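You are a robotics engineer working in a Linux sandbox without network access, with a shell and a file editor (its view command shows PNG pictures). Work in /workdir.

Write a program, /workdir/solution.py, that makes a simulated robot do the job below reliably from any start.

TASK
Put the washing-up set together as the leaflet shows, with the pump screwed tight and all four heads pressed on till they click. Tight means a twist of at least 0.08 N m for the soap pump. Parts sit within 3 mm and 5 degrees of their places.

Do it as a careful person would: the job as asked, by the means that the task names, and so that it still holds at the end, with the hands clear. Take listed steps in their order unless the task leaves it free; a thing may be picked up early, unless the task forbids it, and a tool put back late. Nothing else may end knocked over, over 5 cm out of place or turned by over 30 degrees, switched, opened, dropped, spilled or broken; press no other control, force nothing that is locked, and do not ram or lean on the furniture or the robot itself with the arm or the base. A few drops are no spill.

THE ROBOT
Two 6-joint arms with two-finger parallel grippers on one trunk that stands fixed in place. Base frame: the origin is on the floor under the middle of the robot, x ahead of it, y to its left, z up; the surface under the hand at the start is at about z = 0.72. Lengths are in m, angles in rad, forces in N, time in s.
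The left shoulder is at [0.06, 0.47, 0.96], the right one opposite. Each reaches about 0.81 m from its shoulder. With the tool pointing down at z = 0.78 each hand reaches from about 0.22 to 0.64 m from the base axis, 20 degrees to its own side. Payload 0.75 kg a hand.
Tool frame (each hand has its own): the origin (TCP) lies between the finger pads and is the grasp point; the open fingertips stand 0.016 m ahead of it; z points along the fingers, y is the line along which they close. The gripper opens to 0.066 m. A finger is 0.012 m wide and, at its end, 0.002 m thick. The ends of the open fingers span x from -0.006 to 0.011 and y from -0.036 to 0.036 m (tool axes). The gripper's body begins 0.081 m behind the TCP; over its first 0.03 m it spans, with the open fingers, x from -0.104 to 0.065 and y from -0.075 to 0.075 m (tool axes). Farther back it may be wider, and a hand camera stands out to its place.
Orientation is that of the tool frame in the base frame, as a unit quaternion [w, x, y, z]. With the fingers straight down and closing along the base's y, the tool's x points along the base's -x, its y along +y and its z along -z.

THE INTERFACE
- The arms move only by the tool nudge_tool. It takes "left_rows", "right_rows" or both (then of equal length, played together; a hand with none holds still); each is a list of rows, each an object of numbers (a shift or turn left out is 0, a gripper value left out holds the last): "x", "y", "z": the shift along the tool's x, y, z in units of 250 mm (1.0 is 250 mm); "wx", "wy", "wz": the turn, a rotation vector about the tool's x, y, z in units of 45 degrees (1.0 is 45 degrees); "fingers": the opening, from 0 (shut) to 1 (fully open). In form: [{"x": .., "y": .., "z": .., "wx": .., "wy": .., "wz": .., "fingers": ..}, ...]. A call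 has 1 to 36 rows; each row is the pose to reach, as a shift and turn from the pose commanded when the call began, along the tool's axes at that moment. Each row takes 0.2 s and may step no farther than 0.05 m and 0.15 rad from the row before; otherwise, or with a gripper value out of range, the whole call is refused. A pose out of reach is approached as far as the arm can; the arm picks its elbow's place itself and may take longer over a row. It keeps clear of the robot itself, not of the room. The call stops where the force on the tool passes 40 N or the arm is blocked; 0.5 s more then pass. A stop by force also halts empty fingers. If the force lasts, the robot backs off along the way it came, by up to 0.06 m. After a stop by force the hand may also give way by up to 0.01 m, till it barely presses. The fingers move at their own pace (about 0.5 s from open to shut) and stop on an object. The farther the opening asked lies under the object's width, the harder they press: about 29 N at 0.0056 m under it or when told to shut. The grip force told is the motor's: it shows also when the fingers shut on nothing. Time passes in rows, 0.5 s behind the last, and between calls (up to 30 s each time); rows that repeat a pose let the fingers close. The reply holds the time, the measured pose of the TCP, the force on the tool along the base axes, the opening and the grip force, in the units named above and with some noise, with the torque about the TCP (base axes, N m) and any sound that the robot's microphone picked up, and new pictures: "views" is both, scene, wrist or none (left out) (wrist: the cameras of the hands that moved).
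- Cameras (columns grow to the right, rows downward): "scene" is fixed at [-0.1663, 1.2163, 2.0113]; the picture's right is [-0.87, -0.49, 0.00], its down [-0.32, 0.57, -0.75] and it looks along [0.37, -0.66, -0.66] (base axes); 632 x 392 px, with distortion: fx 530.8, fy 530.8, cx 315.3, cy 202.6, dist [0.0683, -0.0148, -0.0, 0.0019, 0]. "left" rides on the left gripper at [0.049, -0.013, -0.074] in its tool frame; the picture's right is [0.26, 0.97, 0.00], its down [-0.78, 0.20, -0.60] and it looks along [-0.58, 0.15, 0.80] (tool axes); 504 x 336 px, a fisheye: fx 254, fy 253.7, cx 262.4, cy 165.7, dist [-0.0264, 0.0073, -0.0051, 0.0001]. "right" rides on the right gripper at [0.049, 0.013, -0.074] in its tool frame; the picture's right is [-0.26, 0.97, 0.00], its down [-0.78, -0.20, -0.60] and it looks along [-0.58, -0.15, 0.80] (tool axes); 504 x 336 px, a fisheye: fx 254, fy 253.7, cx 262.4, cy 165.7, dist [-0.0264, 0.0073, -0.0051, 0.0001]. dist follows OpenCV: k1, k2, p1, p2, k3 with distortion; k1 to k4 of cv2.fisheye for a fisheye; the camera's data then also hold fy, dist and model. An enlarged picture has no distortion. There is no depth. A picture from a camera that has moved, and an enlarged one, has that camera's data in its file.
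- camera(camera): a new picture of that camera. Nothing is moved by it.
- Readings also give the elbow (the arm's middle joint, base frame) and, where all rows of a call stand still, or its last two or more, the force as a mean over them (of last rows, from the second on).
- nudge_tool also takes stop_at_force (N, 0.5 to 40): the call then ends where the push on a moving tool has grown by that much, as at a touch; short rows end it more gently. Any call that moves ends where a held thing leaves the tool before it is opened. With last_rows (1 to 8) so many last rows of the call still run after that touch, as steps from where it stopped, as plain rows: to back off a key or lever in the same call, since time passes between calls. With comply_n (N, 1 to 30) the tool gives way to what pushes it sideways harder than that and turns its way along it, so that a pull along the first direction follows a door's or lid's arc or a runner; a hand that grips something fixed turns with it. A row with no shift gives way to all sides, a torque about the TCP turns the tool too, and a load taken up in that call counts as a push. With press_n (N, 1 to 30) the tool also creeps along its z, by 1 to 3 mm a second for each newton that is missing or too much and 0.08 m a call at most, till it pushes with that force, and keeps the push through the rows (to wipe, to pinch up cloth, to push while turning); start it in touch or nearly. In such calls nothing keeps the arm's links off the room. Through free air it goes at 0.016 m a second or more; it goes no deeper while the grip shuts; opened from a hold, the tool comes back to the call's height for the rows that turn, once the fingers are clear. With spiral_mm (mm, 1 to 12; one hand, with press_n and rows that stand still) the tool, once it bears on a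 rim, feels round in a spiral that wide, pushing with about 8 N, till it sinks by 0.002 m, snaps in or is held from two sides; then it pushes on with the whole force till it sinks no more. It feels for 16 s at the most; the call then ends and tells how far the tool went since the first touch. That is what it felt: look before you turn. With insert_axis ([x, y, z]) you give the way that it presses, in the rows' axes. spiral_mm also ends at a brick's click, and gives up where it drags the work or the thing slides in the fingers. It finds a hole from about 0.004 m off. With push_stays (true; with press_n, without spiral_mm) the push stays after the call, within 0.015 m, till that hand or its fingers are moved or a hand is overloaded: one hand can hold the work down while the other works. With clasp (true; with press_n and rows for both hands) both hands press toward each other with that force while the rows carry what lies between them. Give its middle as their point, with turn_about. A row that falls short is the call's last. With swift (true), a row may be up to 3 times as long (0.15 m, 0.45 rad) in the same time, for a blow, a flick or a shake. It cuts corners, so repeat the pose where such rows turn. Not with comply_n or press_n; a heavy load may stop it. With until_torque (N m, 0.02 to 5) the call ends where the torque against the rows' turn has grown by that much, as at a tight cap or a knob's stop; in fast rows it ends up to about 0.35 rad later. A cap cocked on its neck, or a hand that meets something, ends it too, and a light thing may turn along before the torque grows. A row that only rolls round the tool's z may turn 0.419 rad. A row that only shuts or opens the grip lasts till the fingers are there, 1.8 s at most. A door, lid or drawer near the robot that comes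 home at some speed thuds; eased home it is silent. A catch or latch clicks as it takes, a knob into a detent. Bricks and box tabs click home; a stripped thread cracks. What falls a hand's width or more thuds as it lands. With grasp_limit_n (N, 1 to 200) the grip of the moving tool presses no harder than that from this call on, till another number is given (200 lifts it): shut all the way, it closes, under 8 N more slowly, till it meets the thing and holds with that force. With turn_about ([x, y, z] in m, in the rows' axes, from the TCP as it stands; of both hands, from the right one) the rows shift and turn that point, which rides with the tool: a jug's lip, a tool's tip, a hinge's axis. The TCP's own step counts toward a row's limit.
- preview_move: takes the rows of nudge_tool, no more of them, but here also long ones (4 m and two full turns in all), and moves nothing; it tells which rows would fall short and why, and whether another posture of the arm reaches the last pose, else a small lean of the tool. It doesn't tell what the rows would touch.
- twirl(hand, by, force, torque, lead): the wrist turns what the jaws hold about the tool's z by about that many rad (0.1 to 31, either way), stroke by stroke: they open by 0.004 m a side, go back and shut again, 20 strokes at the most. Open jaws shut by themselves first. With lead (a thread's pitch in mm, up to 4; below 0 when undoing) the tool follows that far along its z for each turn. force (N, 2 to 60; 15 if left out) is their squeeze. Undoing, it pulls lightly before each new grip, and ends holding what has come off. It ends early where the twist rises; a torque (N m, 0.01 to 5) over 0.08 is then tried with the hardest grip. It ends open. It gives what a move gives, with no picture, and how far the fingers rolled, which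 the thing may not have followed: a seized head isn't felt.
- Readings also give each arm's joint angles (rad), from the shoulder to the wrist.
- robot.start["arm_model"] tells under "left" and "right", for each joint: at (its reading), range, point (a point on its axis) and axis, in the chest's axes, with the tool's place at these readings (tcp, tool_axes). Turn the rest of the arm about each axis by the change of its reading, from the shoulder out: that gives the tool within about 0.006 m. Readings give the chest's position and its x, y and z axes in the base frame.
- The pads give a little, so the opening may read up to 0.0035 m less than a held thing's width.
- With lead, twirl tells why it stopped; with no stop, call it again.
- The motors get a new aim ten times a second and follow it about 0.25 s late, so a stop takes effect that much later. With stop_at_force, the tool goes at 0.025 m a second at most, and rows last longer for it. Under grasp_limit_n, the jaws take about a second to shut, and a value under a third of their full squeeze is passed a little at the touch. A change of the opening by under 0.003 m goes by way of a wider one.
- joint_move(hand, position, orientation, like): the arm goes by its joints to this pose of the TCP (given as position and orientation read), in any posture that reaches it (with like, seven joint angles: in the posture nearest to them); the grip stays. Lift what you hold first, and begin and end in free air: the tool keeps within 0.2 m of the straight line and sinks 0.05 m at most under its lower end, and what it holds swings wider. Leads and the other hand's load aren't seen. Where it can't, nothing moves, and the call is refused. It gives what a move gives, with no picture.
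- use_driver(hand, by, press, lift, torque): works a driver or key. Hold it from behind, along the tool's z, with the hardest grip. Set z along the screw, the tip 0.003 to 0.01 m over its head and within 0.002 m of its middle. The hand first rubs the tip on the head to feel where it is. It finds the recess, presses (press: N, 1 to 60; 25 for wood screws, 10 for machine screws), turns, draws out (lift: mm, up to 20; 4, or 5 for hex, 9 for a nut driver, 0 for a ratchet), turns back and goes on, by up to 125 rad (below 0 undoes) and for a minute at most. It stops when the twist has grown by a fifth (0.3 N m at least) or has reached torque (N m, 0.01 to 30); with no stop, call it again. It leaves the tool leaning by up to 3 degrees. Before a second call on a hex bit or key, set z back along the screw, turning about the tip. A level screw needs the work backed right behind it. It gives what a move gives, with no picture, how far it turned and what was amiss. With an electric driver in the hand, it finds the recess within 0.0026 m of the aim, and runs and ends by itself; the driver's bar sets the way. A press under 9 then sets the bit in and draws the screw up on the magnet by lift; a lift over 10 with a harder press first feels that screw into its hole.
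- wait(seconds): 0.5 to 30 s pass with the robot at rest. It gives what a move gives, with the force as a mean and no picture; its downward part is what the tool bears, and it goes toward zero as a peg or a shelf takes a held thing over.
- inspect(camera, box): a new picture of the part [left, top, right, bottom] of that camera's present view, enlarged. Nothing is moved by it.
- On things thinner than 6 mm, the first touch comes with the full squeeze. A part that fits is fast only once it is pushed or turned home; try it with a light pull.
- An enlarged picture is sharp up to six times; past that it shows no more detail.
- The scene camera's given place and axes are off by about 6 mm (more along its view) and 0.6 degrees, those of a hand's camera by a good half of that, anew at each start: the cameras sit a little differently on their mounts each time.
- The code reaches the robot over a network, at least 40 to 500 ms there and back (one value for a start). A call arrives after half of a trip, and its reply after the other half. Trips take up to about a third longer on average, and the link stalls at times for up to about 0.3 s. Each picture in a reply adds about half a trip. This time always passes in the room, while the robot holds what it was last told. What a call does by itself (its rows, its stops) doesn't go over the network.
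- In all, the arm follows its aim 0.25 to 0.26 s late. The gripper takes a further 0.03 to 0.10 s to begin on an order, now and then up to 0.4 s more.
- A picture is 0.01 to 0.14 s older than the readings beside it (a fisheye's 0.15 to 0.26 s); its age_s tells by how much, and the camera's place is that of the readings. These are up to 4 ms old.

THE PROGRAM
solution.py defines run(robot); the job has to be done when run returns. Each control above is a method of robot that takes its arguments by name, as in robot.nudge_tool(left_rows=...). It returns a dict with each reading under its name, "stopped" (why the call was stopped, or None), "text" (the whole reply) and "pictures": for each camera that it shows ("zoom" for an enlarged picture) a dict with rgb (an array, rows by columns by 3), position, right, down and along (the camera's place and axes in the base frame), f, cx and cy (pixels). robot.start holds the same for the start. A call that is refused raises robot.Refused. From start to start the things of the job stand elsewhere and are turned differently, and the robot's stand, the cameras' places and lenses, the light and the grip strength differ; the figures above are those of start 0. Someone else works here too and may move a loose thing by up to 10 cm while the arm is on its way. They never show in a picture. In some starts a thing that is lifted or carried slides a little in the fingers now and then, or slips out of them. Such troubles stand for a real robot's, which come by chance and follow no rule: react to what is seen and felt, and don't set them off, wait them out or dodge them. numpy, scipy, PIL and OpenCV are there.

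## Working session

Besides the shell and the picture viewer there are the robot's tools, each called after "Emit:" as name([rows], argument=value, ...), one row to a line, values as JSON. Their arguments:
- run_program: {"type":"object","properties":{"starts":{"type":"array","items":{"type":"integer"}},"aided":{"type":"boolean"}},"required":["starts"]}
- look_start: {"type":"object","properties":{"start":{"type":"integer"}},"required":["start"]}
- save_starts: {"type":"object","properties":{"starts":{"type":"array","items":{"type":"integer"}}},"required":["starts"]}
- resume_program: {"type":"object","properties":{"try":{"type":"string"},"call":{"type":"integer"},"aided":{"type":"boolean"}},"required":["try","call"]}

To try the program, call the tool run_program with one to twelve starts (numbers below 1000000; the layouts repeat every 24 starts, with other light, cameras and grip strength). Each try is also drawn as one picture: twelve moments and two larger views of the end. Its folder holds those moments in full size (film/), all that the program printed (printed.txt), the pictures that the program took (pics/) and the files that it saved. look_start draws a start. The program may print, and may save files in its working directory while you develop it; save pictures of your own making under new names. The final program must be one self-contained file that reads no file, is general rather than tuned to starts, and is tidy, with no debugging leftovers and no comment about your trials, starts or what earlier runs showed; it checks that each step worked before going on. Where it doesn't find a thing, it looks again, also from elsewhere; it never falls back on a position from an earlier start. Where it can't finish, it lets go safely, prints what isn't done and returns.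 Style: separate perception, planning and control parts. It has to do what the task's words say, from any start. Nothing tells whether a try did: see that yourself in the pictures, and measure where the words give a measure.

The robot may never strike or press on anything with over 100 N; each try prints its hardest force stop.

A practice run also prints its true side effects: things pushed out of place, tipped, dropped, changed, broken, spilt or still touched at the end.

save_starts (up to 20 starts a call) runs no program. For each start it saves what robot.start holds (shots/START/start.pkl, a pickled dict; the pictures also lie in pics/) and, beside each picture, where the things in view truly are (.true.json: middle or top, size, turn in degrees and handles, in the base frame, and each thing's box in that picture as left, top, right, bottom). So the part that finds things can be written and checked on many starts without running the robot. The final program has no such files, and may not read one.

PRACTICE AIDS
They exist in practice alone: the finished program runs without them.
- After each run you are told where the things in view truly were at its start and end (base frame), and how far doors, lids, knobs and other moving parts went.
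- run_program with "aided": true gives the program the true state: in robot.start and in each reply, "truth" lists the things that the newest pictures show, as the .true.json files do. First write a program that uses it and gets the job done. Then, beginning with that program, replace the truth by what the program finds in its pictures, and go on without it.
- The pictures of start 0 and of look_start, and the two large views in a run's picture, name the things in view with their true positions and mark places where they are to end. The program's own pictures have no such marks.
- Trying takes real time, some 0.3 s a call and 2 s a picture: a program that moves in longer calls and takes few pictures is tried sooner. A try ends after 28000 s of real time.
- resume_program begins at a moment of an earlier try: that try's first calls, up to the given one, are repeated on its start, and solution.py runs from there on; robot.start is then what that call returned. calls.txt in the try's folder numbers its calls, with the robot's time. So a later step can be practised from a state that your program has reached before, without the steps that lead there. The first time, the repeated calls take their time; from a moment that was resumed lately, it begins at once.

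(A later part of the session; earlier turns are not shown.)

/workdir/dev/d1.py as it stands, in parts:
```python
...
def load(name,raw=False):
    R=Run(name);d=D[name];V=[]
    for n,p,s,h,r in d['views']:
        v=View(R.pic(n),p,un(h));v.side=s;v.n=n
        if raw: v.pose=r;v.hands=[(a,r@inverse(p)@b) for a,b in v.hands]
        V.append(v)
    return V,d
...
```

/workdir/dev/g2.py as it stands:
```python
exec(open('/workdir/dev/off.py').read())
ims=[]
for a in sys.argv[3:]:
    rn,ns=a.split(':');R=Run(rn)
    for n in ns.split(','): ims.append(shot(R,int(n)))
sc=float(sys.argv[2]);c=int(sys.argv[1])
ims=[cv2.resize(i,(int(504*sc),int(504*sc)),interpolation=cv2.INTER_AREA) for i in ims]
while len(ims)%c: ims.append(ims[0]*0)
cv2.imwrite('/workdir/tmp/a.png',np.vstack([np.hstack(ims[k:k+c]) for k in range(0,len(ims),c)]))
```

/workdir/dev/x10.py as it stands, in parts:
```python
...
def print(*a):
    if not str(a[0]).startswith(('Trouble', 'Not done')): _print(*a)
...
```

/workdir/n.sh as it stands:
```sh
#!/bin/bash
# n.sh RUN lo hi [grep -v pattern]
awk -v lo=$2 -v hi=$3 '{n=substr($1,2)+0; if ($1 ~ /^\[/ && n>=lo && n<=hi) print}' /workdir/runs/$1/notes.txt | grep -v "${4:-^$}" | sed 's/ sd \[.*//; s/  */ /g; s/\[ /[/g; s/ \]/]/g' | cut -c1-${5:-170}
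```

Emit:
run_program(starts=[100,101,102,103,104,105,106,107,108,109,110,111], aided=true)

```text
start 100: the program ran to its end; ended at 1824 s after 1144 calls; force stops 0; side effects: none; picture: runs/053_start100/film.png
truly, at the start (base frame, m): stone sink stand middle [0.548, -0.112, 0.748], turned 90.0 degrees; white sponge holder middle [0.684, 0.244, 0.76], turned -113.0 degrees; green divider middle [0.443, 0.125, 0.768], turned -90.0 degrees; green divider middle [0.502, 0.125, 0.768], turned -90.0 degrees; green soap dispenser middle [0.585, 0.085, 0.779], turned 68.0 degrees; pink sponge block middle [0.426, -0.067, 0.762], turned 79.0 degrees; blue scouring block middle [0.312, 0.294, 0.762], turned -41.0 degrees; teal tipped brush handle middle [0.645, -0.485, 0.784], turned -90.0 degrees; orange tipped brush handle middle [0.645, -0.325, 0.784], turned -90.0 degrees; purple tipped brush handle middle [0.645, -0.405, 0.784], turned -90.0 degrees; soap pump middle [0.482, 0.209, 0.744], turned -57.0 degrees; pump head middle [0.653, -0.096, 0.73], turned -168.0 degrees; teal bottle brush head middle [0.772, -0.345, 0.738], turned 102.0 degrees; orange pot brush head middle [0.497, -0.344, 0.754], turned 139.0 degrees; purple sponge head middle [0.347, -0.056, 0.753], turned -20.0 degrees; walnut drying board middle [0.55, -0.405, 0.737], turned -90.0 degrees
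truly, at the end (base frame, m): stone sink stand middle [0.304, 0.027, 0.748], turned 60.0 degrees; white sponge holder middle [0.327, 0.013, 0.763], turned 60.0 degrees; green divider middle [0.34, 0.037, 0.775], turned -30.0 degrees; green divider middle [0.321, 0.004, 0.775], turned -30.0 degrees; green soap dispenser middle [0.307, -0.021, 0.786], turned -30.0 degrees; pink sponge block middle [0.331, 0.021, 0.778], turned 60.0 degrees; blue scouring block middle [0.35, 0.051, 0.778], turned -120.0 degrees; teal tipped brush handle middle [0.233, -0.007, 0.795], turned 6.0 degrees; orange tipped brush handle middle [0.265, 0.049, 0.795], turned -61.0 degrees; purple tipped brush handle middle [0.298, 0.106, 0.795], turned -36.0 degrees; soap pump middle [0.307, -0.021, 0.807], turned 50.0 degrees; pump head middle [0.316, -0.026, 0.864], turned 60.0 degrees; teal bottle brush head middle [0.233, -0.007, 0.875], turned 90.0 degrees; orange pot brush head middle [0.265, 0.049, 0.865], turned -169.0 degrees; purple sponge head middle [0.298, 0.106, 0.873], turned 36.0 degrees; walnut drying board middle [0.55, -0.405, 0.737], turned -90.0 degrees
The washing-up set is put together.
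calls 1144 real 2834 in calls 2343 cpu 245 MB 264

start 101: the program ran to its end; ended at 1599 s after 1067 calls; force stops 0; side effects: none; picture: runs/053_start101/film.png
truly, at the start (base frame, m): stone sink stand middle [0.562, -0.031, 0.748], turned -66.0 degrees; white sponge holder middle [0.623, 0.421, 0.76], turned 97.0 degrees; green divider middle [0.443, 0.225, 0.768], turned -90.0 degrees; green divider middle [0.502, 0.225, 0.768], turned -90.0 degrees; green soap dispenser middle [0.358, 0.101, 0.77], turned -80.0 degrees; pink sponge block middle [0.364, 0.181, 0.762], turned -80.0 degrees; blue scouring block middle [0.364, 0.376, 0.734], turned -66.0 degrees; teal tipped brush handle middle [0.645, -0.385, 0.784], turned -90.0 degrees; orange tipped brush handle middle [0.645, -0.225, 0.784], turned -90.0 degrees; purple tipped brush handle middle [0.645, -0.305, 0.784], turned -90.0 degrees; soap pump middle [0.37, 0.03, 0.735], turned -32.0 degrees; pump head middle [0.544, 0.134, 0.73], turned 1.0 degrees; teal bottle brush head middle [0.348, -0.076, 0.755], turned -43.0 degrees; orange pot brush head middle [0.457, -0.252, 0.754], turned -153.0 degrees; purple sponge head middle [0.586, -0.362, 0.762], turned -4.0 degrees; walnut drying board middle [0.55, -0.305, 0.737], turned -90.0 degrees
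truly, at the end (base frame, m): stone sink stand middle [0.331, -0.003, 0.748], turned -45.0 degrees; white sponge holder middle [0.311, -0.022, 0.763], turned -45.0 degrees; green divider middle [0.304, -0.015, 0.775], turned -135.0 degrees; green divider middle [0.331, -0.043, 0.775], turned 45.0 degrees; green soap dispenser middle [0.284, 0.006, 0.786], turned -45.0 degrees; pink sponge block middle [0.317, -0.027, 0.778], turned 135.0 degrees; blue scouring block middle [0.345, -0.055, 0.778], turned -45.0 degrees; teal tipped brush handle middle [0.316, 0.074, 0.795], turned -59.0 degrees; orange tipped brush handle middle [0.363, 0.029, 0.795], turned -46.0 degrees; purple tipped brush handle middle [0.409, -0.017, 0.795], turned -49.0 degrees; soap pump middle [0.284, 0.006, 0.807], turned -118.0 degrees; pump head middle [0.277, -0.002, 0.864], turned -45.0 degrees; teal bottle brush head middle [0.316, 0.075, 0.875], turned 16.0 degrees; orange pot brush head middle [0.363, 0.029, 0.866], turned -142.0 degrees; purple sponge head middle [0.41, -0.017, 0.873], turned 74.0 degrees; beech drying board middle [0.55, 0.295, 0.749], turned -90.0 degrees
The washing-up set is put together.
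calls 1067 real 2709 in calls 2250 cpu 230 MB 242

start 102: the program ran to its end; ended at 1713 s after 1023 calls; force stops 0; side effects: none; picture: runs/053_start102/film.png
truly, at the start (base frame, m): stone sink stand middle [0.524, -0.054, 0.748], turned 1.0 degrees; white sponge holder middle [0.703, 0.334, 0.759], turned -11.0 degrees; green divider middle [0.443, 0.225, 0.768], turned -90.0 degrees; green divider middle [0.502, 0.225, 0.768], turned -90.0 degrees; green soap dispenser middle [0.338, 0.282, 0.77], turned -14.0 degrees; pink sponge block middle [0.321, 0.162, 0.762], turned 151.0 degrees; blue scouring block middle [0.43, 0.363, 0.771], turned -141.0 degrees; teal tipped brush handle middle [0.645, -0.385, 0.784], turned -90.0 degrees; orange tipped brush handle middle [0.645, -0.225, 0.784], turned -90.0 degrees; purple tipped brush handle middle [0.645, -0.305, 0.784], turned -90.0 degrees; soap pump middle [0.499, 0.148, 0.735], turned -71.0 degrees; pump head middle [0.465, 0.086, 0.73], turned 165.0 degrees; teal bottle brush head middle [0.423, -0.269, 0.764], turned 70.0 degrees; orange pot brush head middle [0.477, -0.462, 0.745], turned -54.0 degrees; purple sponge head middle [0.371, -0.041, 0.753], turned -68.0 degrees; walnut drying board middle [0.55, -0.305, 0.737], turned -90.0 degrees
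truly, at the end (base frame, m): stone sink stand middle [0.321, 0.023, 0.748], turned 7.0 degrees; white sponge holder middle [0.324, -0.005, 0.763], turned 7.0 degrees; green divider middle [0.351, -0.001, 0.775], turned -82.0 degrees; green divider middle [0.313, -0.006, 0.775], turned -83.0 degrees; green soap dispenser middle [0.286, -0.009, 0.786], turned 8.0 degrees; pink sponge block middle [0.332, -0.003, 0.778], turned 7.0 degrees; blue scouring block middle [0.371, 0.001, 0.778], turned -172.0 degrees; teal tipped brush handle middle [0.25, 0.059, 0.795], turned 4.0 degrees; orange tipped brush handle middle [0.315, 0.068, 0.795], turned -55.0 degrees; purple tipped brush handle middle [0.38, 0.076, 0.795], turned -56.0 degrees; soap pump middle [0.286, -0.009, 0.807], turned -20.0 degrees; pump head middle [0.287, -0.019, 0.864], turned 7.0 degrees; teal bottle brush head middle [0.251, 0.06, 0.875], turned 77.0 degrees; orange pot brush head middle [0.315, 0.068, 0.865], turned 131.0 degrees; purple sponge head middle [0.38, 0.076, 0.873], turned -154.0 degrees; walnut drying board middle [0.55, -0.305, 0.737], turned -90.0 degrees
The washing-up set is put together.
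calls 1023 real 2694 in calls 2235 cpu 212 MB 240

start 103: the program ran to its end; ended at 1629 s after 1063 calls; force stops 0; side effects: none; picture: runs/053_start103/film.png
truly, at the start (base frame, m): stone sink stand middle [0.419, -0.052, 0.748], turned -25.0 degrees; white sponge holder middle [0.666, 0.346, 0.76], turned -179.0 degrees; green divider middle [0.442, 0.175, 0.768], turned -90.0 degrees; green divider middle [0.502, 0.175, 0.768], turned -90.0 degrees; green soap dispenser middle [0.328, 0.106, 0.77], turned 160.0 degrees; pink sponge block middle [0.354, 0.271, 0.762], turned 71.0 degrees; blue scouring block middle [0.551, 0.176, 0.771], turned -94.0 degrees; teal tipped brush handle middle [0.645, -0.435, 0.784], turned -90.0 degrees; orange tipped brush handle middle [0.645, -0.275, 0.784], turned -90.0 degrees; purple tipped brush handle middle [0.645, -0.355, 0.784], turned -90.0 degrees; soap pump middle [0.736, 0.28, 0.735], turned 135.0 degrees; pump head middle [0.43, 0.398, 0.729], turned 159.0 degrees; teal bottle brush head middle [0.73, -0.325, 0.755], turned -102.0 degrees; orange pot brush head middle [0.528, -0.338, 0.754], turned -73.0 degrees; purple sponge head middle [0.656, -0.588, 0.753], turned -81.0 degrees; walnut drying board middle [0.55, -0.355, 0.737], turned -90.0 degrees
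truly, at the end (base frame, m): stone sink stand middle [0.334, 0.016, 0.748], turned 9.0 degrees; white sponge holder middle [0.338, -0.011, 0.763], turned 9.0 degrees; green divider middle [0.366, -0.007, 0.775], turned -81.0 degrees; green divider middle [0.327, -0.012, 0.775], turned -81.0 degrees; green soap dispenser middle [0.3, -0.016, 0.786], turned -171.0 degrees; pink sponge block middle [0.346, -0.01, 0.778], turned 9.0 degrees; blue scouring block middle [0.386, -0.004, 0.778], turned 9.0 degrees; teal tipped brush handle middle [0.263, 0.05, 0.795], turned -52.0 degrees; orange tipped brush handle middle [0.327, 0.06, 0.795], turned -49.0 degrees; purple tipped brush handle middle [0.391, 0.071, 0.795], turned -42.0 degrees; soap pump middle [0.3, -0.016, 0.807], turned 99.0 degrees; pump head middle [0.301, -0.026, 0.864], turned 7.0 degrees; teal bottle brush head middle [0.263, 0.051, 0.875], turned -94.0 degrees; orange pot brush head middle [0.327, 0.06, 0.865], turned -45.0 degrees; purple sponge head middle [0.392, 0.07, 0.873], turned 62.0 degrees; walnut drying board middle [0.55, -0.355, 0.737], turned -90.0 degrees
The washing-up set is put together.
calls 1063 real 2777 in calls 2314 cpu 215 MB 252

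start 104: the program ran to its end; ended at 1514 s after 998 calls; force stops 0; side effects: none; picture: runs/053_start104/film.png
truly, at the start (base frame, m): stone sink stand middle [0.402, -0.086, 0.748], turned -96.0 degrees; white sponge holder middle [0.642, 0.129, 0.76], turned -35.0 degrees; green divider middle [0.492, 0.175, 0.768], turned -90.0 degrees; green divider middle [0.552, 0.175, 0.768], turned -90.0 degrees; green soap dispenser middle [0.706, 0.355, 0.779], turned -59.0 degrees; pink sponge block middle [0.646, 0.462, 0.762], turned 78.0 degrees; blue scouring block middle [0.403, 0.291, 0.734], turned -125.0 degrees; teal tipped brush handle middle [0.695, -0.435, 0.784], turned -90.0 degrees; orange tipped brush handle middle [0.695, -0.275, 0.784], turned -90.0 degrees; purple tipped brush handle middle [0.695, -0.355, 0.784], turned -90.0 degrees; soap pump middle [0.568, 0.017, 0.735], turned -23.0 degrees; pump head middle [0.467, 0.063, 0.73], turned -30.0 degrees; teal bottle brush head middle [0.533, -0.282, 0.764], turned -108.0 degrees; orange pot brush head middle [0.57, -0.531, 0.745], turned -17.0 degrees; purple sponge head middle [0.797, -0.402, 0.753], turned -132.0 degrees; walnut drying board middle [0.6, -0.355, 0.737], turned -90.0 degrees
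truly, at the end (base frame, m): stone sink stand middle [0.317, -0.016, 0.748], turned -73.0 degrees; white sponge holder middle [0.291, -0.025, 0.763], turned -73.0 degrees; green divider middle [0.299, -0.051, 0.775], turned -163.0 degrees; green divider middle [0.288, -0.014, 0.775], turned 17.0 degrees; green soap dispenser middle [0.28, 0.013, 0.786], turned -163.0 degrees; pink sponge block middle [0.293, -0.033, 0.778], turned 107.0 degrees; blue scouring block middle [0.305, -0.071, 0.778], turned 107.0 degrees; teal tipped brush handle middle [0.341, 0.059, 0.795], turned -73.0 degrees; orange tipped brush handle middle [0.36, -0.003, 0.795], turned -10.0 degrees; purple tipped brush handle middle [0.38, -0.065, 0.795], turned -56.0 degrees; soap pump middle [0.28, 0.013, 0.807], turned -110.0 degrees; pump head middle [0.27, 0.009, 0.864], turned -73.0 degrees; teal bottle brush head middle [0.341, 0.06, 0.875], turned -31.0 degrees; orange pot brush head middle [0.36, -0.003, 0.866], turned 70.0 degrees; purple sponge head middle [0.38, -0.065, 0.873], turned 53.0 degrees; walnut drying board middle [0.6, -0.355, 0.737], turned -90.0 degrees
The washing-up set is put together.
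calls 998 real 2511 in calls 2035 cpu 228 MB 258

start 105: the program ran to its end; ended at 1755 s after 1033 calls; force stops 0; side effects: none; picture: runs/053_start105/film.png
truly, at the start (base frame, m): stone sink stand middle [0.474, -0.072, 0.748], turned 6.0 degrees; white sponge holder middle [0.757, 0.248, 0.758], turned -18.0 degrees; green divider middle [0.493, 0.175, 0.768], turned -90.0 degrees; green divider middle [0.552, 0.175, 0.768], turned -90.0 degrees; green soap dispenser middle [0.354, 0.128, 0.77], turned -145.0 degrees; pink sponge block middle [0.587, 0.306, 0.771], turned 28.0 degrees; blue scouring block middle [0.4, 0.299, 0.734], turned -52.0 degrees; teal tipped brush handle middle [0.695, -0.435, 0.784], turned -90.0 degrees; orange tipped brush handle middle [0.695, -0.275, 0.784], turned -90.0 degrees; purple tipped brush handle middle [0.695, -0.355, 0.784], turned -90.0 degrees; soap pump middle [0.672, 0.364, 0.744], turned -32.0 degrees; pump head middle [0.429, 0.06, 0.73], turned 91.0 degrees; teal bottle brush head middle [0.602, -0.341, 0.764], turned 30.0 degrees; orange pot brush head middle [0.44, -0.275, 0.745], turned 8.0 degrees; purple sponge head middle [0.654, -0.522, 0.753], turned -144.0 degrees; beech drying board middle [0.6, 0.245, 0.749], turned -90.0 degrees
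truly, at the end (base frame, m): stone sink stand middle [0.338, 0.004, 0.748], turned 26.0 degrees; white sponge holder middle [0.35, -0.02, 0.763], turned 26.0 degrees; green divider middle [0.375, -0.008, 0.775], turned -64.0 degrees; green divider middle [0.34, -0.024, 0.775], turned -64.0 degrees; green soap dispenser middle [0.315, -0.038, 0.786], turned -64.0 degrees; pink sponge block middle [0.358, -0.016, 0.778], turned 26.0 degrees; blue scouring block middle [0.393, 0.001, 0.778], turned -153.0 degrees; teal tipped brush handle middle [0.26, 0.015, 0.795], turned -36.0 degrees; orange tipped brush handle middle [0.318, 0.045, 0.795], turned -96.0 degrees; purple tipped brush handle middle [0.377, 0.074, 0.795], turned -68.0 degrees; soap pump middle [0.315, -0.038, 0.807], turned 50.0 degrees; pump head middle [0.319, -0.047, 0.864], turned 26.0 degrees; teal bottle brush head middle [0.26, 0.016, 0.875], turned 86.0 degrees; orange pot brush head middle [0.318, 0.045, 0.866], turned 54.0 degrees; purple sponge head middle [0.376, 0.073, 0.873], turned -76.0 degrees; walnut drying board middle [0.6, -0.355, 0.737], turned -90.0 degrees
The washing-up set is put together.
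calls 1033 real 2747 in calls 2261 cpu 227 MB 253

start 106: the program ran to its end; ended at 1827 s after 1002 calls; force stops 0; side effects: none; picture: runs/053_start106/film.png
truly, at the start (base frame, m): stone sink stand middle [0.531, -0.003, 0.748], turned -3.0 degrees; white sponge holder middle [0.56, 0.465, 0.757], turned -88.0 degrees; green divider middle [0.443, 0.225, 0.768], turned -90.0 degrees; green divider middle [0.502, 0.225, 0.768], turned -90.0 degrees; green soap dispenser middle [0.49, 0.09, 0.759], turned -93.0 degrees; pink sponge block middle [0.366, 0.257, 0.734], turned -114.0 degrees; blue scouring block middle [0.295, 0.169, 0.762], turned -101.0 degrees; teal tipped brush handle middle [0.645, -0.385, 0.784], turned -90.0 degrees; orange tipped brush handle middle [0.645, -0.225, 0.784], turned -90.0 degrees; purple tipped brush handle middle [0.645, -0.305, 0.784], turned -90.0 degrees; soap pump middle [0.637, 0.447, 0.735], turned -156.0 degrees; pump head middle [0.579, 0.23, 0.739], turned 63.0 degrees; teal bottle brush head middle [0.38, -0.232, 0.755], turned 30.0 degrees; orange pot brush head middle [0.621, -0.48, 0.745], turned -140.0 degrees; purple sponge head middle [0.524, -0.472, 0.753], turned -114.0 degrees; walnut drying board middle [0.55, -0.305, 0.737], turned -90.0 degrees
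truly, at the end (base frame, m): stone sink stand middle [0.339, 0.016, 0.748], turned 20.0 degrees; white sponge holder middle [0.348, -0.01, 0.763], turned 20.0 degrees; green divider middle [0.374, -0.001, 0.775], turned -70.0 degrees; green divider middle [0.337, -0.013, 0.775], turned -70.0 degrees; green soap dispenser middle [0.312, -0.023, 0.786], turned 20.0 degrees; pink sponge block middle [0.356, -0.007, 0.778], turned 20.0 degrees; blue scouring block middle [0.393, 0.007, 0.778], turned 20.0 degrees; teal tipped brush handle middle [0.262, 0.036, 0.795], turned -25.0 degrees; orange tipped brush handle middle [0.323, 0.058, 0.795], turned -39.0 degrees; purple tipped brush handle middle [0.384, 0.08, 0.795], turned -53.0 degrees; soap pump middle [0.312, -0.023, 0.807], turned -43.0 degrees; pump head middle [0.316, -0.033, 0.864], turned 19.0 degrees; teal bottle brush head middle [0.262, 0.036, 0.875], turned 95.0 degrees; orange pot brush head middle [0.323, 0.058, 0.865], turned -100.0 degrees; purple sponge head middle [0.384, 0.08, 0.873], turned -17.0 degrees; walnut drying board middle [0.55, -0.305, 0.737], turned -90.0 degrees
Trouble: the holder is not where it was.
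The washing-up set is put together.
calls 1002 real 2792 in calls 2306 cpu 216 MB 230

start 107: the program ran to its end; ended at 1674 s after 1033 calls; force stops 0; side effects: none; picture: runs/053_start107/film.png
truly, at the start (base frame, m): stone sink stand middle [0.542, -0.017, 0.748], turned 77.0 degrees; white sponge holder middle [0.715, 0.32, 0.757], turned 116.0 degrees; green divider middle [0.443, 0.225, 0.768], turned -90.0 degrees; green divider middle [0.502, 0.225, 0.768], turned -90.0 degrees; green soap dispenser middle [0.324, 0.325, 0.744], turned 12.0 degrees; pink sponge block middle [0.34, 0.017, 0.762], turned 86.0 degrees; blue scouring block middle [0.412, 0.088, 0.762], turned 86.0 degrees; teal tipped brush handle middle [0.645, -0.385, 0.784], turned -90.0 degrees; orange tipped brush handle middle [0.645, -0.225, 0.784], turned -90.0 degrees; purple tipped brush handle middle [0.645, -0.305, 0.784], turned -90.0 degrees; soap pump middle [0.566, 0.137, 0.734], turned -41.0 degrees; pump head middle [0.577, 0.456, 0.73], turned 15.0 degrees; teal bottle brush head middle [0.626, -0.456, 0.755], turned -179.0 degrees; orange pot brush head middle [0.506, -0.345, 0.754], turned 170.0 degrees; purple sponge head middle [0.433, -0.37, 0.762], turned 104.0 degrees; walnut drying board middle [0.55, -0.305, 0.737], turned -90.0 degrees
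truly, at the end (base frame, m): stone sink stand middle [0.325, 0.034, 0.748], turned 82.0 degrees; white sponge holder middle [0.351, 0.03, 0.763], turned 82.0 degrees; green divider middle [0.355, 0.057, 0.775], turned -8.0 degrees; green divider middle [0.35, 0.019, 0.775], turned -8.0 degrees; green soap dispenser middle [0.347, -0.008, 0.786], turned 82.0 degrees; pink sponge block middle [0.352, 0.039, 0.778], turned -98.0 degrees; blue scouring block middle [0.358, 0.078, 0.778], turned 81.0 degrees; teal tipped brush handle middle [0.271, -0.024, 0.795], turned -40.0 degrees; orange tipped brush handle middle [0.28, 0.04, 0.795], turned -39.0 degrees; purple tipped brush handle middle [0.289, 0.105, 0.795], turned -42.0 degrees; soap pump middle [0.347, -0.008, 0.807], turned -10.0 degrees; pump head middle [0.357, -0.009, 0.864], turned 82.0 degrees; teal bottle brush head middle [0.271, -0.024, 0.875], turned -110.0 degrees; orange pot brush head middle [0.28, 0.041, 0.866], turned -123.0 degrees; purple sponge head middle [0.289, 0.105, 0.873], turned 105.0 degrees; walnut drying board middle [0.55, -0.305, 0.737], turned -90.0 degrees
The washing-up set is put together.
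calls 1033 real 2598 in calls 2171 cpu 200 MB 244

start 108: the program ran to its end; ended at 1956 s after 1039 calls; force stops 0; side effects: none; picture: runs/053_start108/film.png
truly, at the start (base frame, m): stone sink stand middle [0.453, -0.134, 0.748], turned -81.0 degrees; white sponge holder middle [0.635, 0.225, 0.76], turned -94.0 degrees; green divider middle [0.493, 0.125, 0.768], turned -90.0 degrees; green divider middle [0.552, 0.125, 0.768], turned -90.0 degrees; green soap dispenser middle [0.542, 0.398, 0.744], turned 159.0 degrees; pink sponge block middle [0.327, 0.189, 0.762], turned 87.0 degrees; blue scouring block middle [0.481, 0.244, 0.771], turned 102.0 degrees; teal tipped brush handle middle [0.695, -0.485, 0.784], turned -90.0 degrees; orange tipped brush handle middle [0.695, -0.325, 0.784], turned -90.0 degrees; purple tipped brush handle middle [0.695, -0.405, 0.784], turned -90.0 degrees; soap pump middle [0.415, 0.13, 0.735], turned -113.0 degrees; pump head middle [0.442, 0.068, 0.73], turned 5.0 degrees; teal bottle brush head middle [0.461, -0.318, 0.764], turned -52.0 degrees; orange pot brush head middle [0.598, -0.317, 0.754], turned 91.0 degrees; purple sponge head middle [0.755, -0.526, 0.753], turned -102.0 degrees; walnut drying board middle [0.6, -0.405, 0.737], turned -90.0 degrees
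truly, at the end (base frame, m): stone sink stand middle [0.326, -0.019, 0.748], turned -58.0 degrees; white sponge holder middle [0.303, -0.034, 0.763], turned -58.0 degrees; green divider middle [0.318, -0.057, 0.775], turned -148.0 degrees; green divider middle [0.298, -0.024, 0.775], turned -148.0 degrees; green soap dispenser middle [0.283, -0.002, 0.786], turned 122.0 degrees; pink sponge block middle [0.307, -0.04, 0.778], turned 122.0 degrees; blue scouring block middle [0.329, -0.075, 0.778], turned 122.0 degrees; teal tipped brush handle middle [0.33, 0.06, 0.795], turned -62.0 degrees; orange tipped brush handle middle [0.365, 0.005, 0.795], turned -8.0 degrees; purple tipped brush handle middle [0.4, -0.05, 0.795], turned -56.0 degrees; soap pump middle [0.283, -0.002, 0.807], turned -18.0 degrees; pump head middle [0.274, -0.007, 0.864], turned -58.0 degrees; teal bottle brush head middle [0.33, 0.061, 0.875], turned -80.0 degrees; orange pot brush head middle [0.365, 0.005, 0.866], turned 167.0 degrees; purple sponge head middle [0.4, -0.05, 0.873], turned -24.0 degrees; walnut drying board middle [0.6, -0.405, 0.737], turned -90.0 degrees
Trouble: the pump head is not where it was.
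The washing-up set is put together.
calls 1039 real 2860 in calls 2398 cpu 230 MB 256

start 109: the program ran to its end; ended at 1609 s after 993 calls; force stops 0; side effects: none; picture: runs/053_start109/film.png
truly, at the start (base frame, m): stone sink stand middle [0.547, 0.009, 0.748], turned 93.0 degrees; white sponge holder middle [0.704, 0.371, 0.757], turned -92.0 degrees; green divider middle [0.443, 0.225, 0.768], turned -90.0 degrees; green divider middle [0.502, 0.225, 0.768], turned -90.0 degrees; green soap dispenser middle [0.495, 0.391, 0.779], turned 118.0 degrees; pink sponge block middle [0.619, 0.361, 0.771], turned -43.0 degrees; blue scouring block middle [0.416, 0.098, 0.762], turned -110.0 degrees; teal tipped brush handle middle [0.645, -0.385, 0.784], turned -90.0 degrees; orange tipped brush handle middle [0.645, -0.225, 0.784], turned -90.0 degrees; purple tipped brush handle middle [0.645, -0.305, 0.784], turned -90.0 degrees; soap pump middle [0.347, 0.123, 0.735], turned -84.0 degrees; pump head middle [0.608, 0.233, 0.739], turned 51.0 degrees; teal bottle brush head middle [0.319, -0.362, 0.738], turned 94.0 degrees; orange pot brush head middle [0.506, -0.34, 0.754], turned -27.0 degrees; purple sponge head middle [0.383, -0.132, 0.753], turned -173.0 degrees; walnut drying board middle [0.55, -0.305, 0.737], turned -90.0 degrees
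truly, at the end (base frame, m): stone sink stand middle [0.299, 0.044, 0.748], turned 101.0 degrees; white sponge holder middle [0.326, 0.048, 0.763], turned 100.0 degrees; green divider middle [0.32, 0.076, 0.775], turned 10.0 degrees; green divider middle [0.328, 0.037, 0.775], turned 10.0 degrees; green soap dispenser middle [0.332, 0.01, 0.786], turned 10.0 degrees; pink sponge block middle [0.323, 0.057, 0.778], turned -79.0 degrees; blue scouring block middle [0.318, 0.095, 0.778], turned -80.0 degrees; teal tipped brush handle middle [0.267, -0.028, 0.795], turned -36.0 degrees; orange tipped brush handle middle [0.256, 0.036, 0.795], turned -77.0 degrees; purple tipped brush handle middle [0.244, 0.1, 0.796], turned -28.0 degrees; soap pump middle [0.332, 0.01, 0.807], turned -37.0 degrees; pump head middle [0.342, 0.012, 0.864], turned 101.0 degrees; teal bottle brush head middle [0.267, -0.028, 0.875], turned 28.0 degrees; orange pot brush head middle [0.256, 0.036, 0.866], turned 48.0 degrees; purple sponge head middle [0.244, 0.101, 0.873], turned -165.0 degrees; beech drying board middle [0.55, 0.295, 0.749], turned -90.0 degrees
The washing-up set is put together.
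calls 993 real 2773 in calls 2277 cpu 235 MB 243

start 110: the program ran to its end; ended at 1498 s after 1016 calls; force stops 0; side effects: none; picture: runs/053_start110/film.png
truly, at the start (base frame, m): stone sink stand middle [0.41, -0.148, 0.748], turned -12.0 degrees; white sponge holder middle [0.605, 0.14, 0.76], turned 53.0 degrees; green divider middle [0.443, 0.125, 0.768], turned -90.0 degrees; green divider middle [0.502, 0.125, 0.768], turned -90.0 degrees; green soap dispenser middle [0.562, 0.317, 0.779], turned 138.0 degrees; pink sponge block middle [0.715, 0.189, 0.762], turned -79.0 degrees; blue scouring block middle [0.351, 0.141, 0.734], turned 10.0 degrees; teal tipped brush handle middle [0.645, -0.485, 0.784], turned -90.0 degrees; orange tipped brush handle middle [0.645, -0.325, 0.784], turned -90.0 degrees; purple tipped brush handle middle [0.645, -0.405, 0.784], turned -90.0 degrees; soap pump middle [0.48, 0.047, 0.739], turned 52.0 degrees; pump head middle [0.374, 0.312, 0.73], turned 36.0 degrees; teal bottle brush head middle [0.57, -0.216, 0.755], turned 113.0 degrees; orange pot brush head middle [0.624, -0.568, 0.745], turned -105.0 degrees; purple sponge head middle [0.456, -0.3, 0.762], turned 11.0 degrees; beech drying board middle [0.55, 0.195, 0.749], turned -90.0 degrees
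truly, at the end (base frame, m): stone sink stand middle [0.344, 0.001, 0.748], turned -4.0 degrees; white sponge holder middle [0.342, -0.026, 0.763], turned -4.0 degrees; green divider middle [0.369, -0.027, 0.775], turned -94.0 degrees; green divider middle [0.331, -0.025, 0.775], turned -94.0 degrees; green soap dispenser middle [0.304, -0.023, 0.786], turned 175.0 degrees; pink sponge block middle [0.351, -0.026, 0.778], turned -4.0 degrees; blue scouring block middle [0.389, -0.029, 0.778], turned 176.0 degrees; teal tipped brush handle middle [0.282, 0.05, 0.795], turned -3.0 degrees; orange tipped brush handle middle [0.348, 0.046, 0.795], turned -62.0 degrees; purple tipped brush handle middle [0.412, 0.042, 0.795], turned -44.0 degrees; soap pump middle [0.304, -0.023, 0.807], turned -48.0 degrees; pump head middle [0.303, -0.034, 0.864], turned -5.0 degrees; teal bottle brush head middle [0.282, 0.05, 0.875], turned 155.0 degrees; orange pot brush head middle [0.348, 0.046, 0.865], turned 28.0 degrees; purple sponge head middle [0.413, 0.043, 0.873], turned 71.0 degrees; walnut drying board middle [0.55, -0.405, 0.737], turned -90.0 degrees
Trouble: the pump is not where it was.
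The washing-up set is put together.
calls 1016 real 2662 in calls 2178 cpu 227 MB 265

start 111: the program ran to its end; ended at 1563 s after 1079 calls; force stops 0; side effects: none; picture: runs/053_start111/film.png
truly, at the start (base frame, m): stone sink stand middle [0.532, 0.007, 0.748], turned -94.0 degrees; white sponge holder middle [0.749, 0.304, 0.756], turned 31.0 degrees; green divider middle [0.443, 0.225, 0.768], turned -90.0 degrees; green divider middle [0.502, 0.225, 0.768], turned -90.0 degrees; green soap dispenser middle [0.601, 0.418, 0.779], turned -109.0 degrees; pink sponge block middle [0.296, 0.213, 0.762], turned 84.0 degrees; blue scouring block middle [0.448, 0.362, 0.771], turned 12.0 degrees; teal tipped brush handle middle [0.645, -0.385, 0.784], turned -90.0 degrees; orange tipped brush handle middle [0.645, -0.225, 0.784], turned -90.0 degrees; purple tipped brush handle middle [0.645, -0.305, 0.784], turned -90.0 degrees; soap pump middle [0.541, 0.466, 0.736], turned -158.0 degrees; pump head middle [0.409, 0.047, 0.73], turned -3.0 degrees; teal bottle brush head middle [0.347, -0.072, 0.755], turned -73.0 degrees; orange pot brush head middle [0.57, -0.339, 0.754], turned 90.0 degrees; purple sponge head middle [0.427, -0.334, 0.762], turned -158.0 degrees; beech drying board middle [0.55, 0.295, 0.749], turned -90.0 degrees
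truly, at the end (base frame, m): stone sink stand middle [0.309, 0.003, 0.748], turned -88.0 degrees; white sponge holder middle [0.282, 0.002, 0.763], turned -88.0 degrees; green divider middle [0.283, 0.014, 0.775], turned 2.0 degrees; green divider middle [0.284, -0.025, 0.775], turned 2.0 degrees; green soap dispenser middle [0.281, 0.04, 0.786], turned -178.0 degrees; pink sponge block middle [0.283, -0.006, 0.778], turned 92.0 degrees; blue scouring block middle [0.285, -0.045, 0.778], turned -87.0 degrees; teal tipped brush handle middle [0.351, 0.069, 0.795], turned -20.0 degrees; orange tipped brush handle middle [0.353, 0.004, 0.795], turned -45.0 degrees; purple tipped brush handle middle [0.357, -0.061, 0.795], turned -51.0 degrees; soap pump middle [0.281, 0.04, 0.807], turned -163.0 degrees; pump head middle [0.271, 0.04, 0.864], turned -87.0 degrees; teal bottle brush head middle [0.351, 0.07, 0.875], turned -130.0 degrees; orange pot brush head middle [0.353, 0.004, 0.865], turned 138.0 degrees; purple sponge head middle [0.357, -0.06, 0.873], turned -97.0 degrees; walnut drying board middle [0.55, -0.305, 0.737], turned -90.0 degrees
The washing-up set is put together.
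calls 1079 real 2569 in calls 2134 cpu 214 MB 248
```

```bash
cd /workdir && python dev/sc.py '053*' | cut -c1-200
```

```text
053_start100 blue scouring block 3.8 | green divider 1.6 | soap pump 1.1 | angle 1 []
053_start101 pink sponge block 1.4 | green divider 1.3 | purple sponge head 1.2 | angle 2 ['blue scouring block FLIP']
053_start102 teal tipped brush handle 1.2 | green divider 1.2 | white sponge holder 1.2 | angle 1 []
053_start103 blue scouring block 1.2 | pump head 1.1 | purple sponge head 1.0 | angle 2 []
053_start104 blue scouring block FLIP 1.7 | pump head 1.4 | pink sponge block 1.2 | angle 2 ['blue scouring block FLIP']
053_start105 purple tipped brush handle 1.1 | green divider 1.1 | teal tipped brush handle 1.0 | angle 1 ['blue scouring block FLIP']
053_start106 green divider 1.3 | pump head 1.0 | green divider 0.9 | angle 2 ['pink sponge block FLIP']
053_start107 green divider 1.2 | orange pot brush head 1.0 | pink sponge block 1.0 | angle 1 []
053_start108 soap pump 1.9 | green soap dispenser 1.9 | blue scouring block 1.6 | angle 2 []
053_start109 purple sponge head 2.4 | purple tipped brush handle 2.0 | blue scouring block 1.7 | angle 2 []
053_start110 purple sponge head 1.9 | green divider 1.4 | orange pot brush head 1.0 | angle 3 []
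053_start111 green divider 1.7 | blue scouring block 1.4 | green divider 1.4 | angle 1 []
```

```bash
cd /workdir && grep "FITTED\|CHECK\|ADJUST\|STATE" runs/053_start100/notes.txt | grep -v STATE | cut -c1-110; python - <<'E'
import pickle,numpy as np
L=pickle.load(open('/workdir/runs/053_start100/log.pkl','rb')); last=None
for e in L:
    if e[0]=='call':
        T={t['name']:t for t in e[4].get('truth') or []}
        t=T.get('blue scouring block')
        if t and t['centre'][2]<.785 and abs(t['centre'][1])<.1:
            s=(t['centre'],t.get('yaw'),t.get('tilt'),T.get('white sponge holder',{}).get('centre'))
            if s!=last: print(e[1],s)
            last=s
E
grep -n "Seat(" src/c_parts.py | cut -c1-160
```

```text
[242] FITTED holder [0.7 0.5 0.2] [ 0.2  0.  -0.1]
[288] FITTED divider 1 [-0.2  1.1  0.1] [0.  0.1 0.2]
[342] FITTED divider 2 [ 0.   1.1 -0. ] [0.3 0.3 0.1]
[393] FITTED dispenser [ 0.5 -0.2 -0.5] [-0.1 -0.1 -0.2]
[435] FITTED pump [-2.   1.5 10. ] [0.8 0.1 0. ]
[572] CHECK dispenser 2 [ 0.1  0.  -0.1] [-0.1  0.1 -8.5]
[576] CHECK dispenser 2 [ 0.1 -0.3 -0.2] [-0.2  0.1 -8.8]
[584] ADJUST dispenser
[598] FITTED dispenser [ 1.3  0.8 -0.2] [-0.2  0.2 -0.9]
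[603] CHECK dispenser 2 [1.3 0.9 0.1] [-0.2  0.1 -0.5]
[611] ADJUST dispenser
[626] FITTED dispenser [-0.2  0.3 -0.1] [-0.2  0.  -0.2]
[694] FITTED pump head [0.2 0.2 0.3] [ 0.3 -0.4  0.4]
[699] CHECK dispenser 2 [ 0.1  0.4 -0.1] [-0.3 -0.   0.3]
[745] FITTED blue block [0.7 0.4 0. ] [-0.  -0.1 -0.2]
[806] FITTED pink block [0.5 0.6 0.2] [-0.   0.1 -0. ]
[811] CHECK dispenser 2 [-0.2  0.4 -0.2] [-0.3 -0.  -0.2]
[816] CHECK blue block 2 [ 1.6  0.6 -0.8] [-0.2 -0.  -0.2]
[820] CHECK pink block 2 [0.7 0.8 0.2] [ 0.   0.1 -0.3]
[862] FITTED teal handle [ 0.2 -0.4  0.2] [-0.  0. -0.]
[912] FITTED orange handle [-0.9 -0.2  0.5] [0.1 0.1 0. ]
[954] FITTED purple handle [-0.2  0.2  0.4] [-0.  -0.1  0. ]
[1011] FITTED teal head [-0.2 -0.1  0.3] [ 0.1 -0.1  0. ]
[1053] FITTED orange head [-0.   0.   0.1] [-0.1 -0.   0. ]
[1095] FITTED purple head [0.2 0.  0.2] [-0.   0.1  0. ]
[1100] CHECK dispenser 2 [-0.7  0.9 -0.5] [-0.2  0.  -1.3]
[1105] CHECK blue block 2 [ 2.6  0.7 -0.3] [-0.1 -0.9  0. ]
[1109] CHECK blue block 2 [ 2.5  0.7 -0.4] [-0.1 -1.1 -0. ]
[1118] ADJUST blue block
[1138] FITTED blue block [-2.2 -0.9  0.1] [ 0.1 -0.2 -0.2]
[1143] CHECK pink block 2 [0.1 0.7 0.1] [ 0.2  0.7 -0.2]
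741 ([0.351, 0.055, 0.781], -120.0, 0, [0.327, 0.013, 0.763])
742 ([0.35, 0.055, 0.778], -120.0, 0, [0.327, 0.013, 0.763])
1117 ([0.352, 0.054, 0.779], -119.0, 0, [0.327, 0.013, 0.763])
1119 ([0.35, 0.054, 0.781], -119.0, 1, [0.327, 0.013, 0.763])
1121 ([0.351, 0.053, 0.782], -119.0, 1, [0.327, 0.013, 0.763])
1123 ([0.352, 0.053, 0.784], -119.0, 1, [0.327, 0.013, 0.763])
1126 ([0.352, 0.052, 0.784], -119.0, 1, [0.327, 0.013, 0.763])
1127 ([0.352, 0.052, 0.784], -120.0, 1, [0.327, 0.013, 0.763])
1128 ([0.349, 0.054, 0.781], -120.0, 2, [0.327, 0.013, 0.763])
1129 ([0.349, 0.054, 0.779], -120.0, 1, [0.327, 0.013, 0.763])
1130 ([0.349, 0.053, 0.78], -120.0, 1, [0.327, 0.013, 0.763])
1131 ([0.349, 0.053, 0.781], -120.0, 1, [0.327, 0.013, 0.763])
1132 ([0.35, 0.052, 0.782], -120.0, 1, [0.327, 0.013, 0.763])
1133 ([0.351, 0.053, 0.782], -120.0, 1, [0.327, 0.013, 0.763])
1134 ([0.35, 0.053, 0.782], -120.0, 2, [0.327, 0.013, 0.763])
1135 ([0.35, 0.051, 0.778], -120.0, 0, [0.327, 0.013, 0.763])
242:    Seat(HOLDER, STAND, (0, -27, 12), (8,), 0.9),
243:    *[Seat(divider, HOLDER, (x, 0, 3.8), (58,), 0.5, 90) for divider, x in zip(DIVIDERS, SLOTS)],
244:    Seat(DISPENSER, HOLDER, (-39, 0, 3.8), (78, 58), 2.5),
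245:    Seat(PUMP, DISPENSER, (0, 0, 13.6), (87, 12), 0.8, joint="screw", proud=9),
246:    Seat(PUMP_HEAD, PUMP, (0, 0, 105), (10,), 0.8, joint="click", proud=5),
247:    Seat(BLOCKS["blue"], HOLDER, (47.5, 0, 3.8), (78, 58), 2.5),
248:    Seat(BLOCKS["pink"], HOLDER, (8.5, 0, 3.8), (88, 78, 58), 2.5),
249:    *[Seat(HANDLES[colour], STAND, (*at, 20), (35,), 1.5) for colour, at in SOCKETS.items()],
250:    *[Seat(HEADS[colour], HANDLES[colour], (0, 0, 100), (11,), 1.5, joint="click", proud=5) for colour in SOCKETS]]
```

```bash
cd /workdir && ./n.sh 053_start100 812 816 "line\|view" 150; ./n.sh 053_start100 1101 1139 "view" 150 | grep -v "tool\|finger" | cut -c1-135; python dev/g2.py 2 1.4 053_start100:1103,1105,1107,1109
```

```text
[814] see l holder q 0.69 sur 6.15 d [-0.33 -0.68 0.95 -0.07 0.01 -0.02]
[814] see l blue block q 0.94 sur 7.92 d [0.51 1.46 -0.87 0.02 -0.13 -0.01]
[816] see l holder q 0.68 sur 0.67 d [-0.22 0.13 0.12 -0.03 0.03 -0.05]
[816] see l blue block q 0.81 sur 20.89 d [-0.45 -0.77 0.61 0.01 -0.21 0.34]
[816] CHECK blue block 2 [1.6 0.6 -0.8] [-0.2 -0. -0.2]
[1103] see l holder q 0.7 sur 2.0 d [-1.2 0.95 -0.68 3.39 0.87 -1.33]
[1103] see l blue block q 0.93 sur 2.47 d [0.19 0.88 0.92 -0.31 0.1 -0.67]
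[1105] see l holder q 0.62 sur 3.89 d [0.28 1.19 1.11 -0.23 0.07 -0.08]
[1105] see l blue block q 0.84 sur 22.68 d [0.95 2.12 0.33 1.47 -0.59 0.4]
[1105] CHECK blue block 2 [2.6 0.7 -0.3] [-0.1 -0.9 0.]
[1107] see l holder q 0.59 sur 3.39 d [-0.39 -0.22 0.14 -0.07 0.03 -0.04]
[1107] see l blue block q 0.9 sur 1.15 d [0.05 -0.12 -0.15 0.18 -0.08 0.04]
[1109] see l holder q 0.68 sur 2.93 d [-0.02 -0.91 -0.12 -0.09 0.07 0.08]
[1109] see l blue block q 0.9 sur 1.67 d [-0.04 0.15 0.03 -0.03 -0.03 -0.13]
[1109] CHECK blue block 2 [2.5 0.7 -0.4] [-0.1 -1.1 -0.]
[1109] PLAN blue block exact 4.0 l p[0 0 72] a60 t57
[1111] see l blue block q 0.92 sur 0.98 d [-0.09 -0.03 -0.14 -0.08 -0.08 -0.15]
[1112] line l miss [-0.03 0.53 -0.76] [-0.2 -0.2 0.1] z 828.84 F [-6.9, 4.8, 3.4]
[1112] lower to 29.45 h 29.48 lat [-0.01 0.56 -0.74]
[1113] line l miss [-1.62 -0.65 -0.42] [-0.1 0. -0.5] z 821.5 F [1.8, 0.1, 3.6]
[1114] line l miss [1.06 -0.75 0.97] [0.1 0.3 0.1] z 813.85 F [-7.5, 5.7, 3.9]
[1115] line l miss [0.22 1.02 -0.46] [-0. -0.2 -0.1] z 812.63 F [-7.1, 6.3, 4.6]
[1115] lower to 0.0 h -0.59 lat [-0.03 0.59 -0.77]
[1116] see l blue block q 0.94 sur 0.26 d [0.12 -0.28 -0.01 -0.07 -0.03 -0.1]
[1117] grip left 0.0 -> 44.8 33.2
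[1118] see l blue block q 0.92 sur 3.26 d [-1.01 -3.34 -0.17 -2.49 0.73 0.49]
[1118] ADJUST blue block
[1119] line l miss [-0.13 -0.04 1.44] [0. -0.3 -0.1] z 814.51 F [0.2, 0.1, -7.1]
[1120] see l blue block q 0.95 sur 0.38 d [0.07 -0.39 0.08 -0.36 -0.03 0.18]
[1122] see r holder q 0.61 sur 4.86 d [-1.33 -0.64 0.11 -1.17 0.33 -0.42]
[1122] see r blue block q 0.96 sur 0.21 d [-0.41 -0.17 0.27 -0.07 0.25 -0.12]
[1124] see r holder q 0.64 sur 15.63 d [2.5 -1.69 0.94 -0.3 -0.4 0.21]
[1124] see r blue block q 0.88 sur 5.56 d [0.68 1.57 0.05 1.44 -0.64 0.03]
[1124] lower to 8.0 h 5.36 lat [-2.46 -1.31 -0.02]
[1125] see l blue block q 0.93 sur 1.85 d [-0.33 -1.11 -0.33 -0.82 0.22 0.06]
[1126] see r holder q 0.63 sur 23.99 d [-1.06 0.67 0.08 0.01 0.11 0.11]
[1126] see r blue block q 0.87 sur 3.24 d [0.58 0.93 -0.05 0.69 -0.48 0.2]
[1127] line l miss [-1.75 0.97 -1.81] [-0.2 0.7 -0.1] z 817.59 F [-3.1, 2.3, 2.7]
[1128] line l miss [0.59 -0.76 -0.61] [0.1 -0.1 0.3] z 814.27 F [0.0, 0.1, 3.3]
[1128] lower to 4.0 h 2.39 lat [0.74 -0.65 0.]
[1129] line l miss [1.03 -0.72 1.3] [-0.1 -0.5 -0.2] z 813.07 F [6.2, -4.3, -2.8]
[1130] line l miss [1.62 0.07 0.54] [-0.2 -0.3 -0.1] z 813.87 F [2.1, -1.2, -6.5]
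[1131] line l miss [1.42 0.37 0.13] [0. -0. 0.] z 814.27 F [2.3, -1.0, -4.1]
[1132] line l miss [0.61 0.79 -0.69] [0.2 0.1 0.] z 815.07 F [-3.8, 1.3, 0.3]
[1133] line l miss [-0.4 0.29 -0.59] [0.2 0.1 -0.1] z 815.37 F [-4.4, 1.9, 1.3]
[1134] line l miss [-0.08 0.18 -0.61] [0.1 -0. -0.] z 815.67 F [-6.8, 4.2, 3.0]
[1135] grip left 54.0 -> 54.0 0.0
[1136] line l miss [0.02 0.53 0.7] [0. -0.3 0.] z 837.31 F [9.4, -5.1, -6.3]
[1137] see l holder q 0.67 sur 5.41 d [-0.42 0.56 -0.08 -0.02 0.17 0.1]
[1137] see l blue block q 0.91 sur 2.5 d [-0.27 -2.03 0.22 0.21 -0.01 -0.07]
[1138] see r holder q 0.65 sur 6.58 d [-0.58 0.42 0.06 0.04 0.08 0.]
[1138] see r blue block q 0.92 sur 7.7 d [-0.09 0.32 -0.29 -0.08 0.04 -0.05]
[1138] FITTED blue block [-2.2 -0.9 0.1] [0.1 -0.2 -0.2]
```

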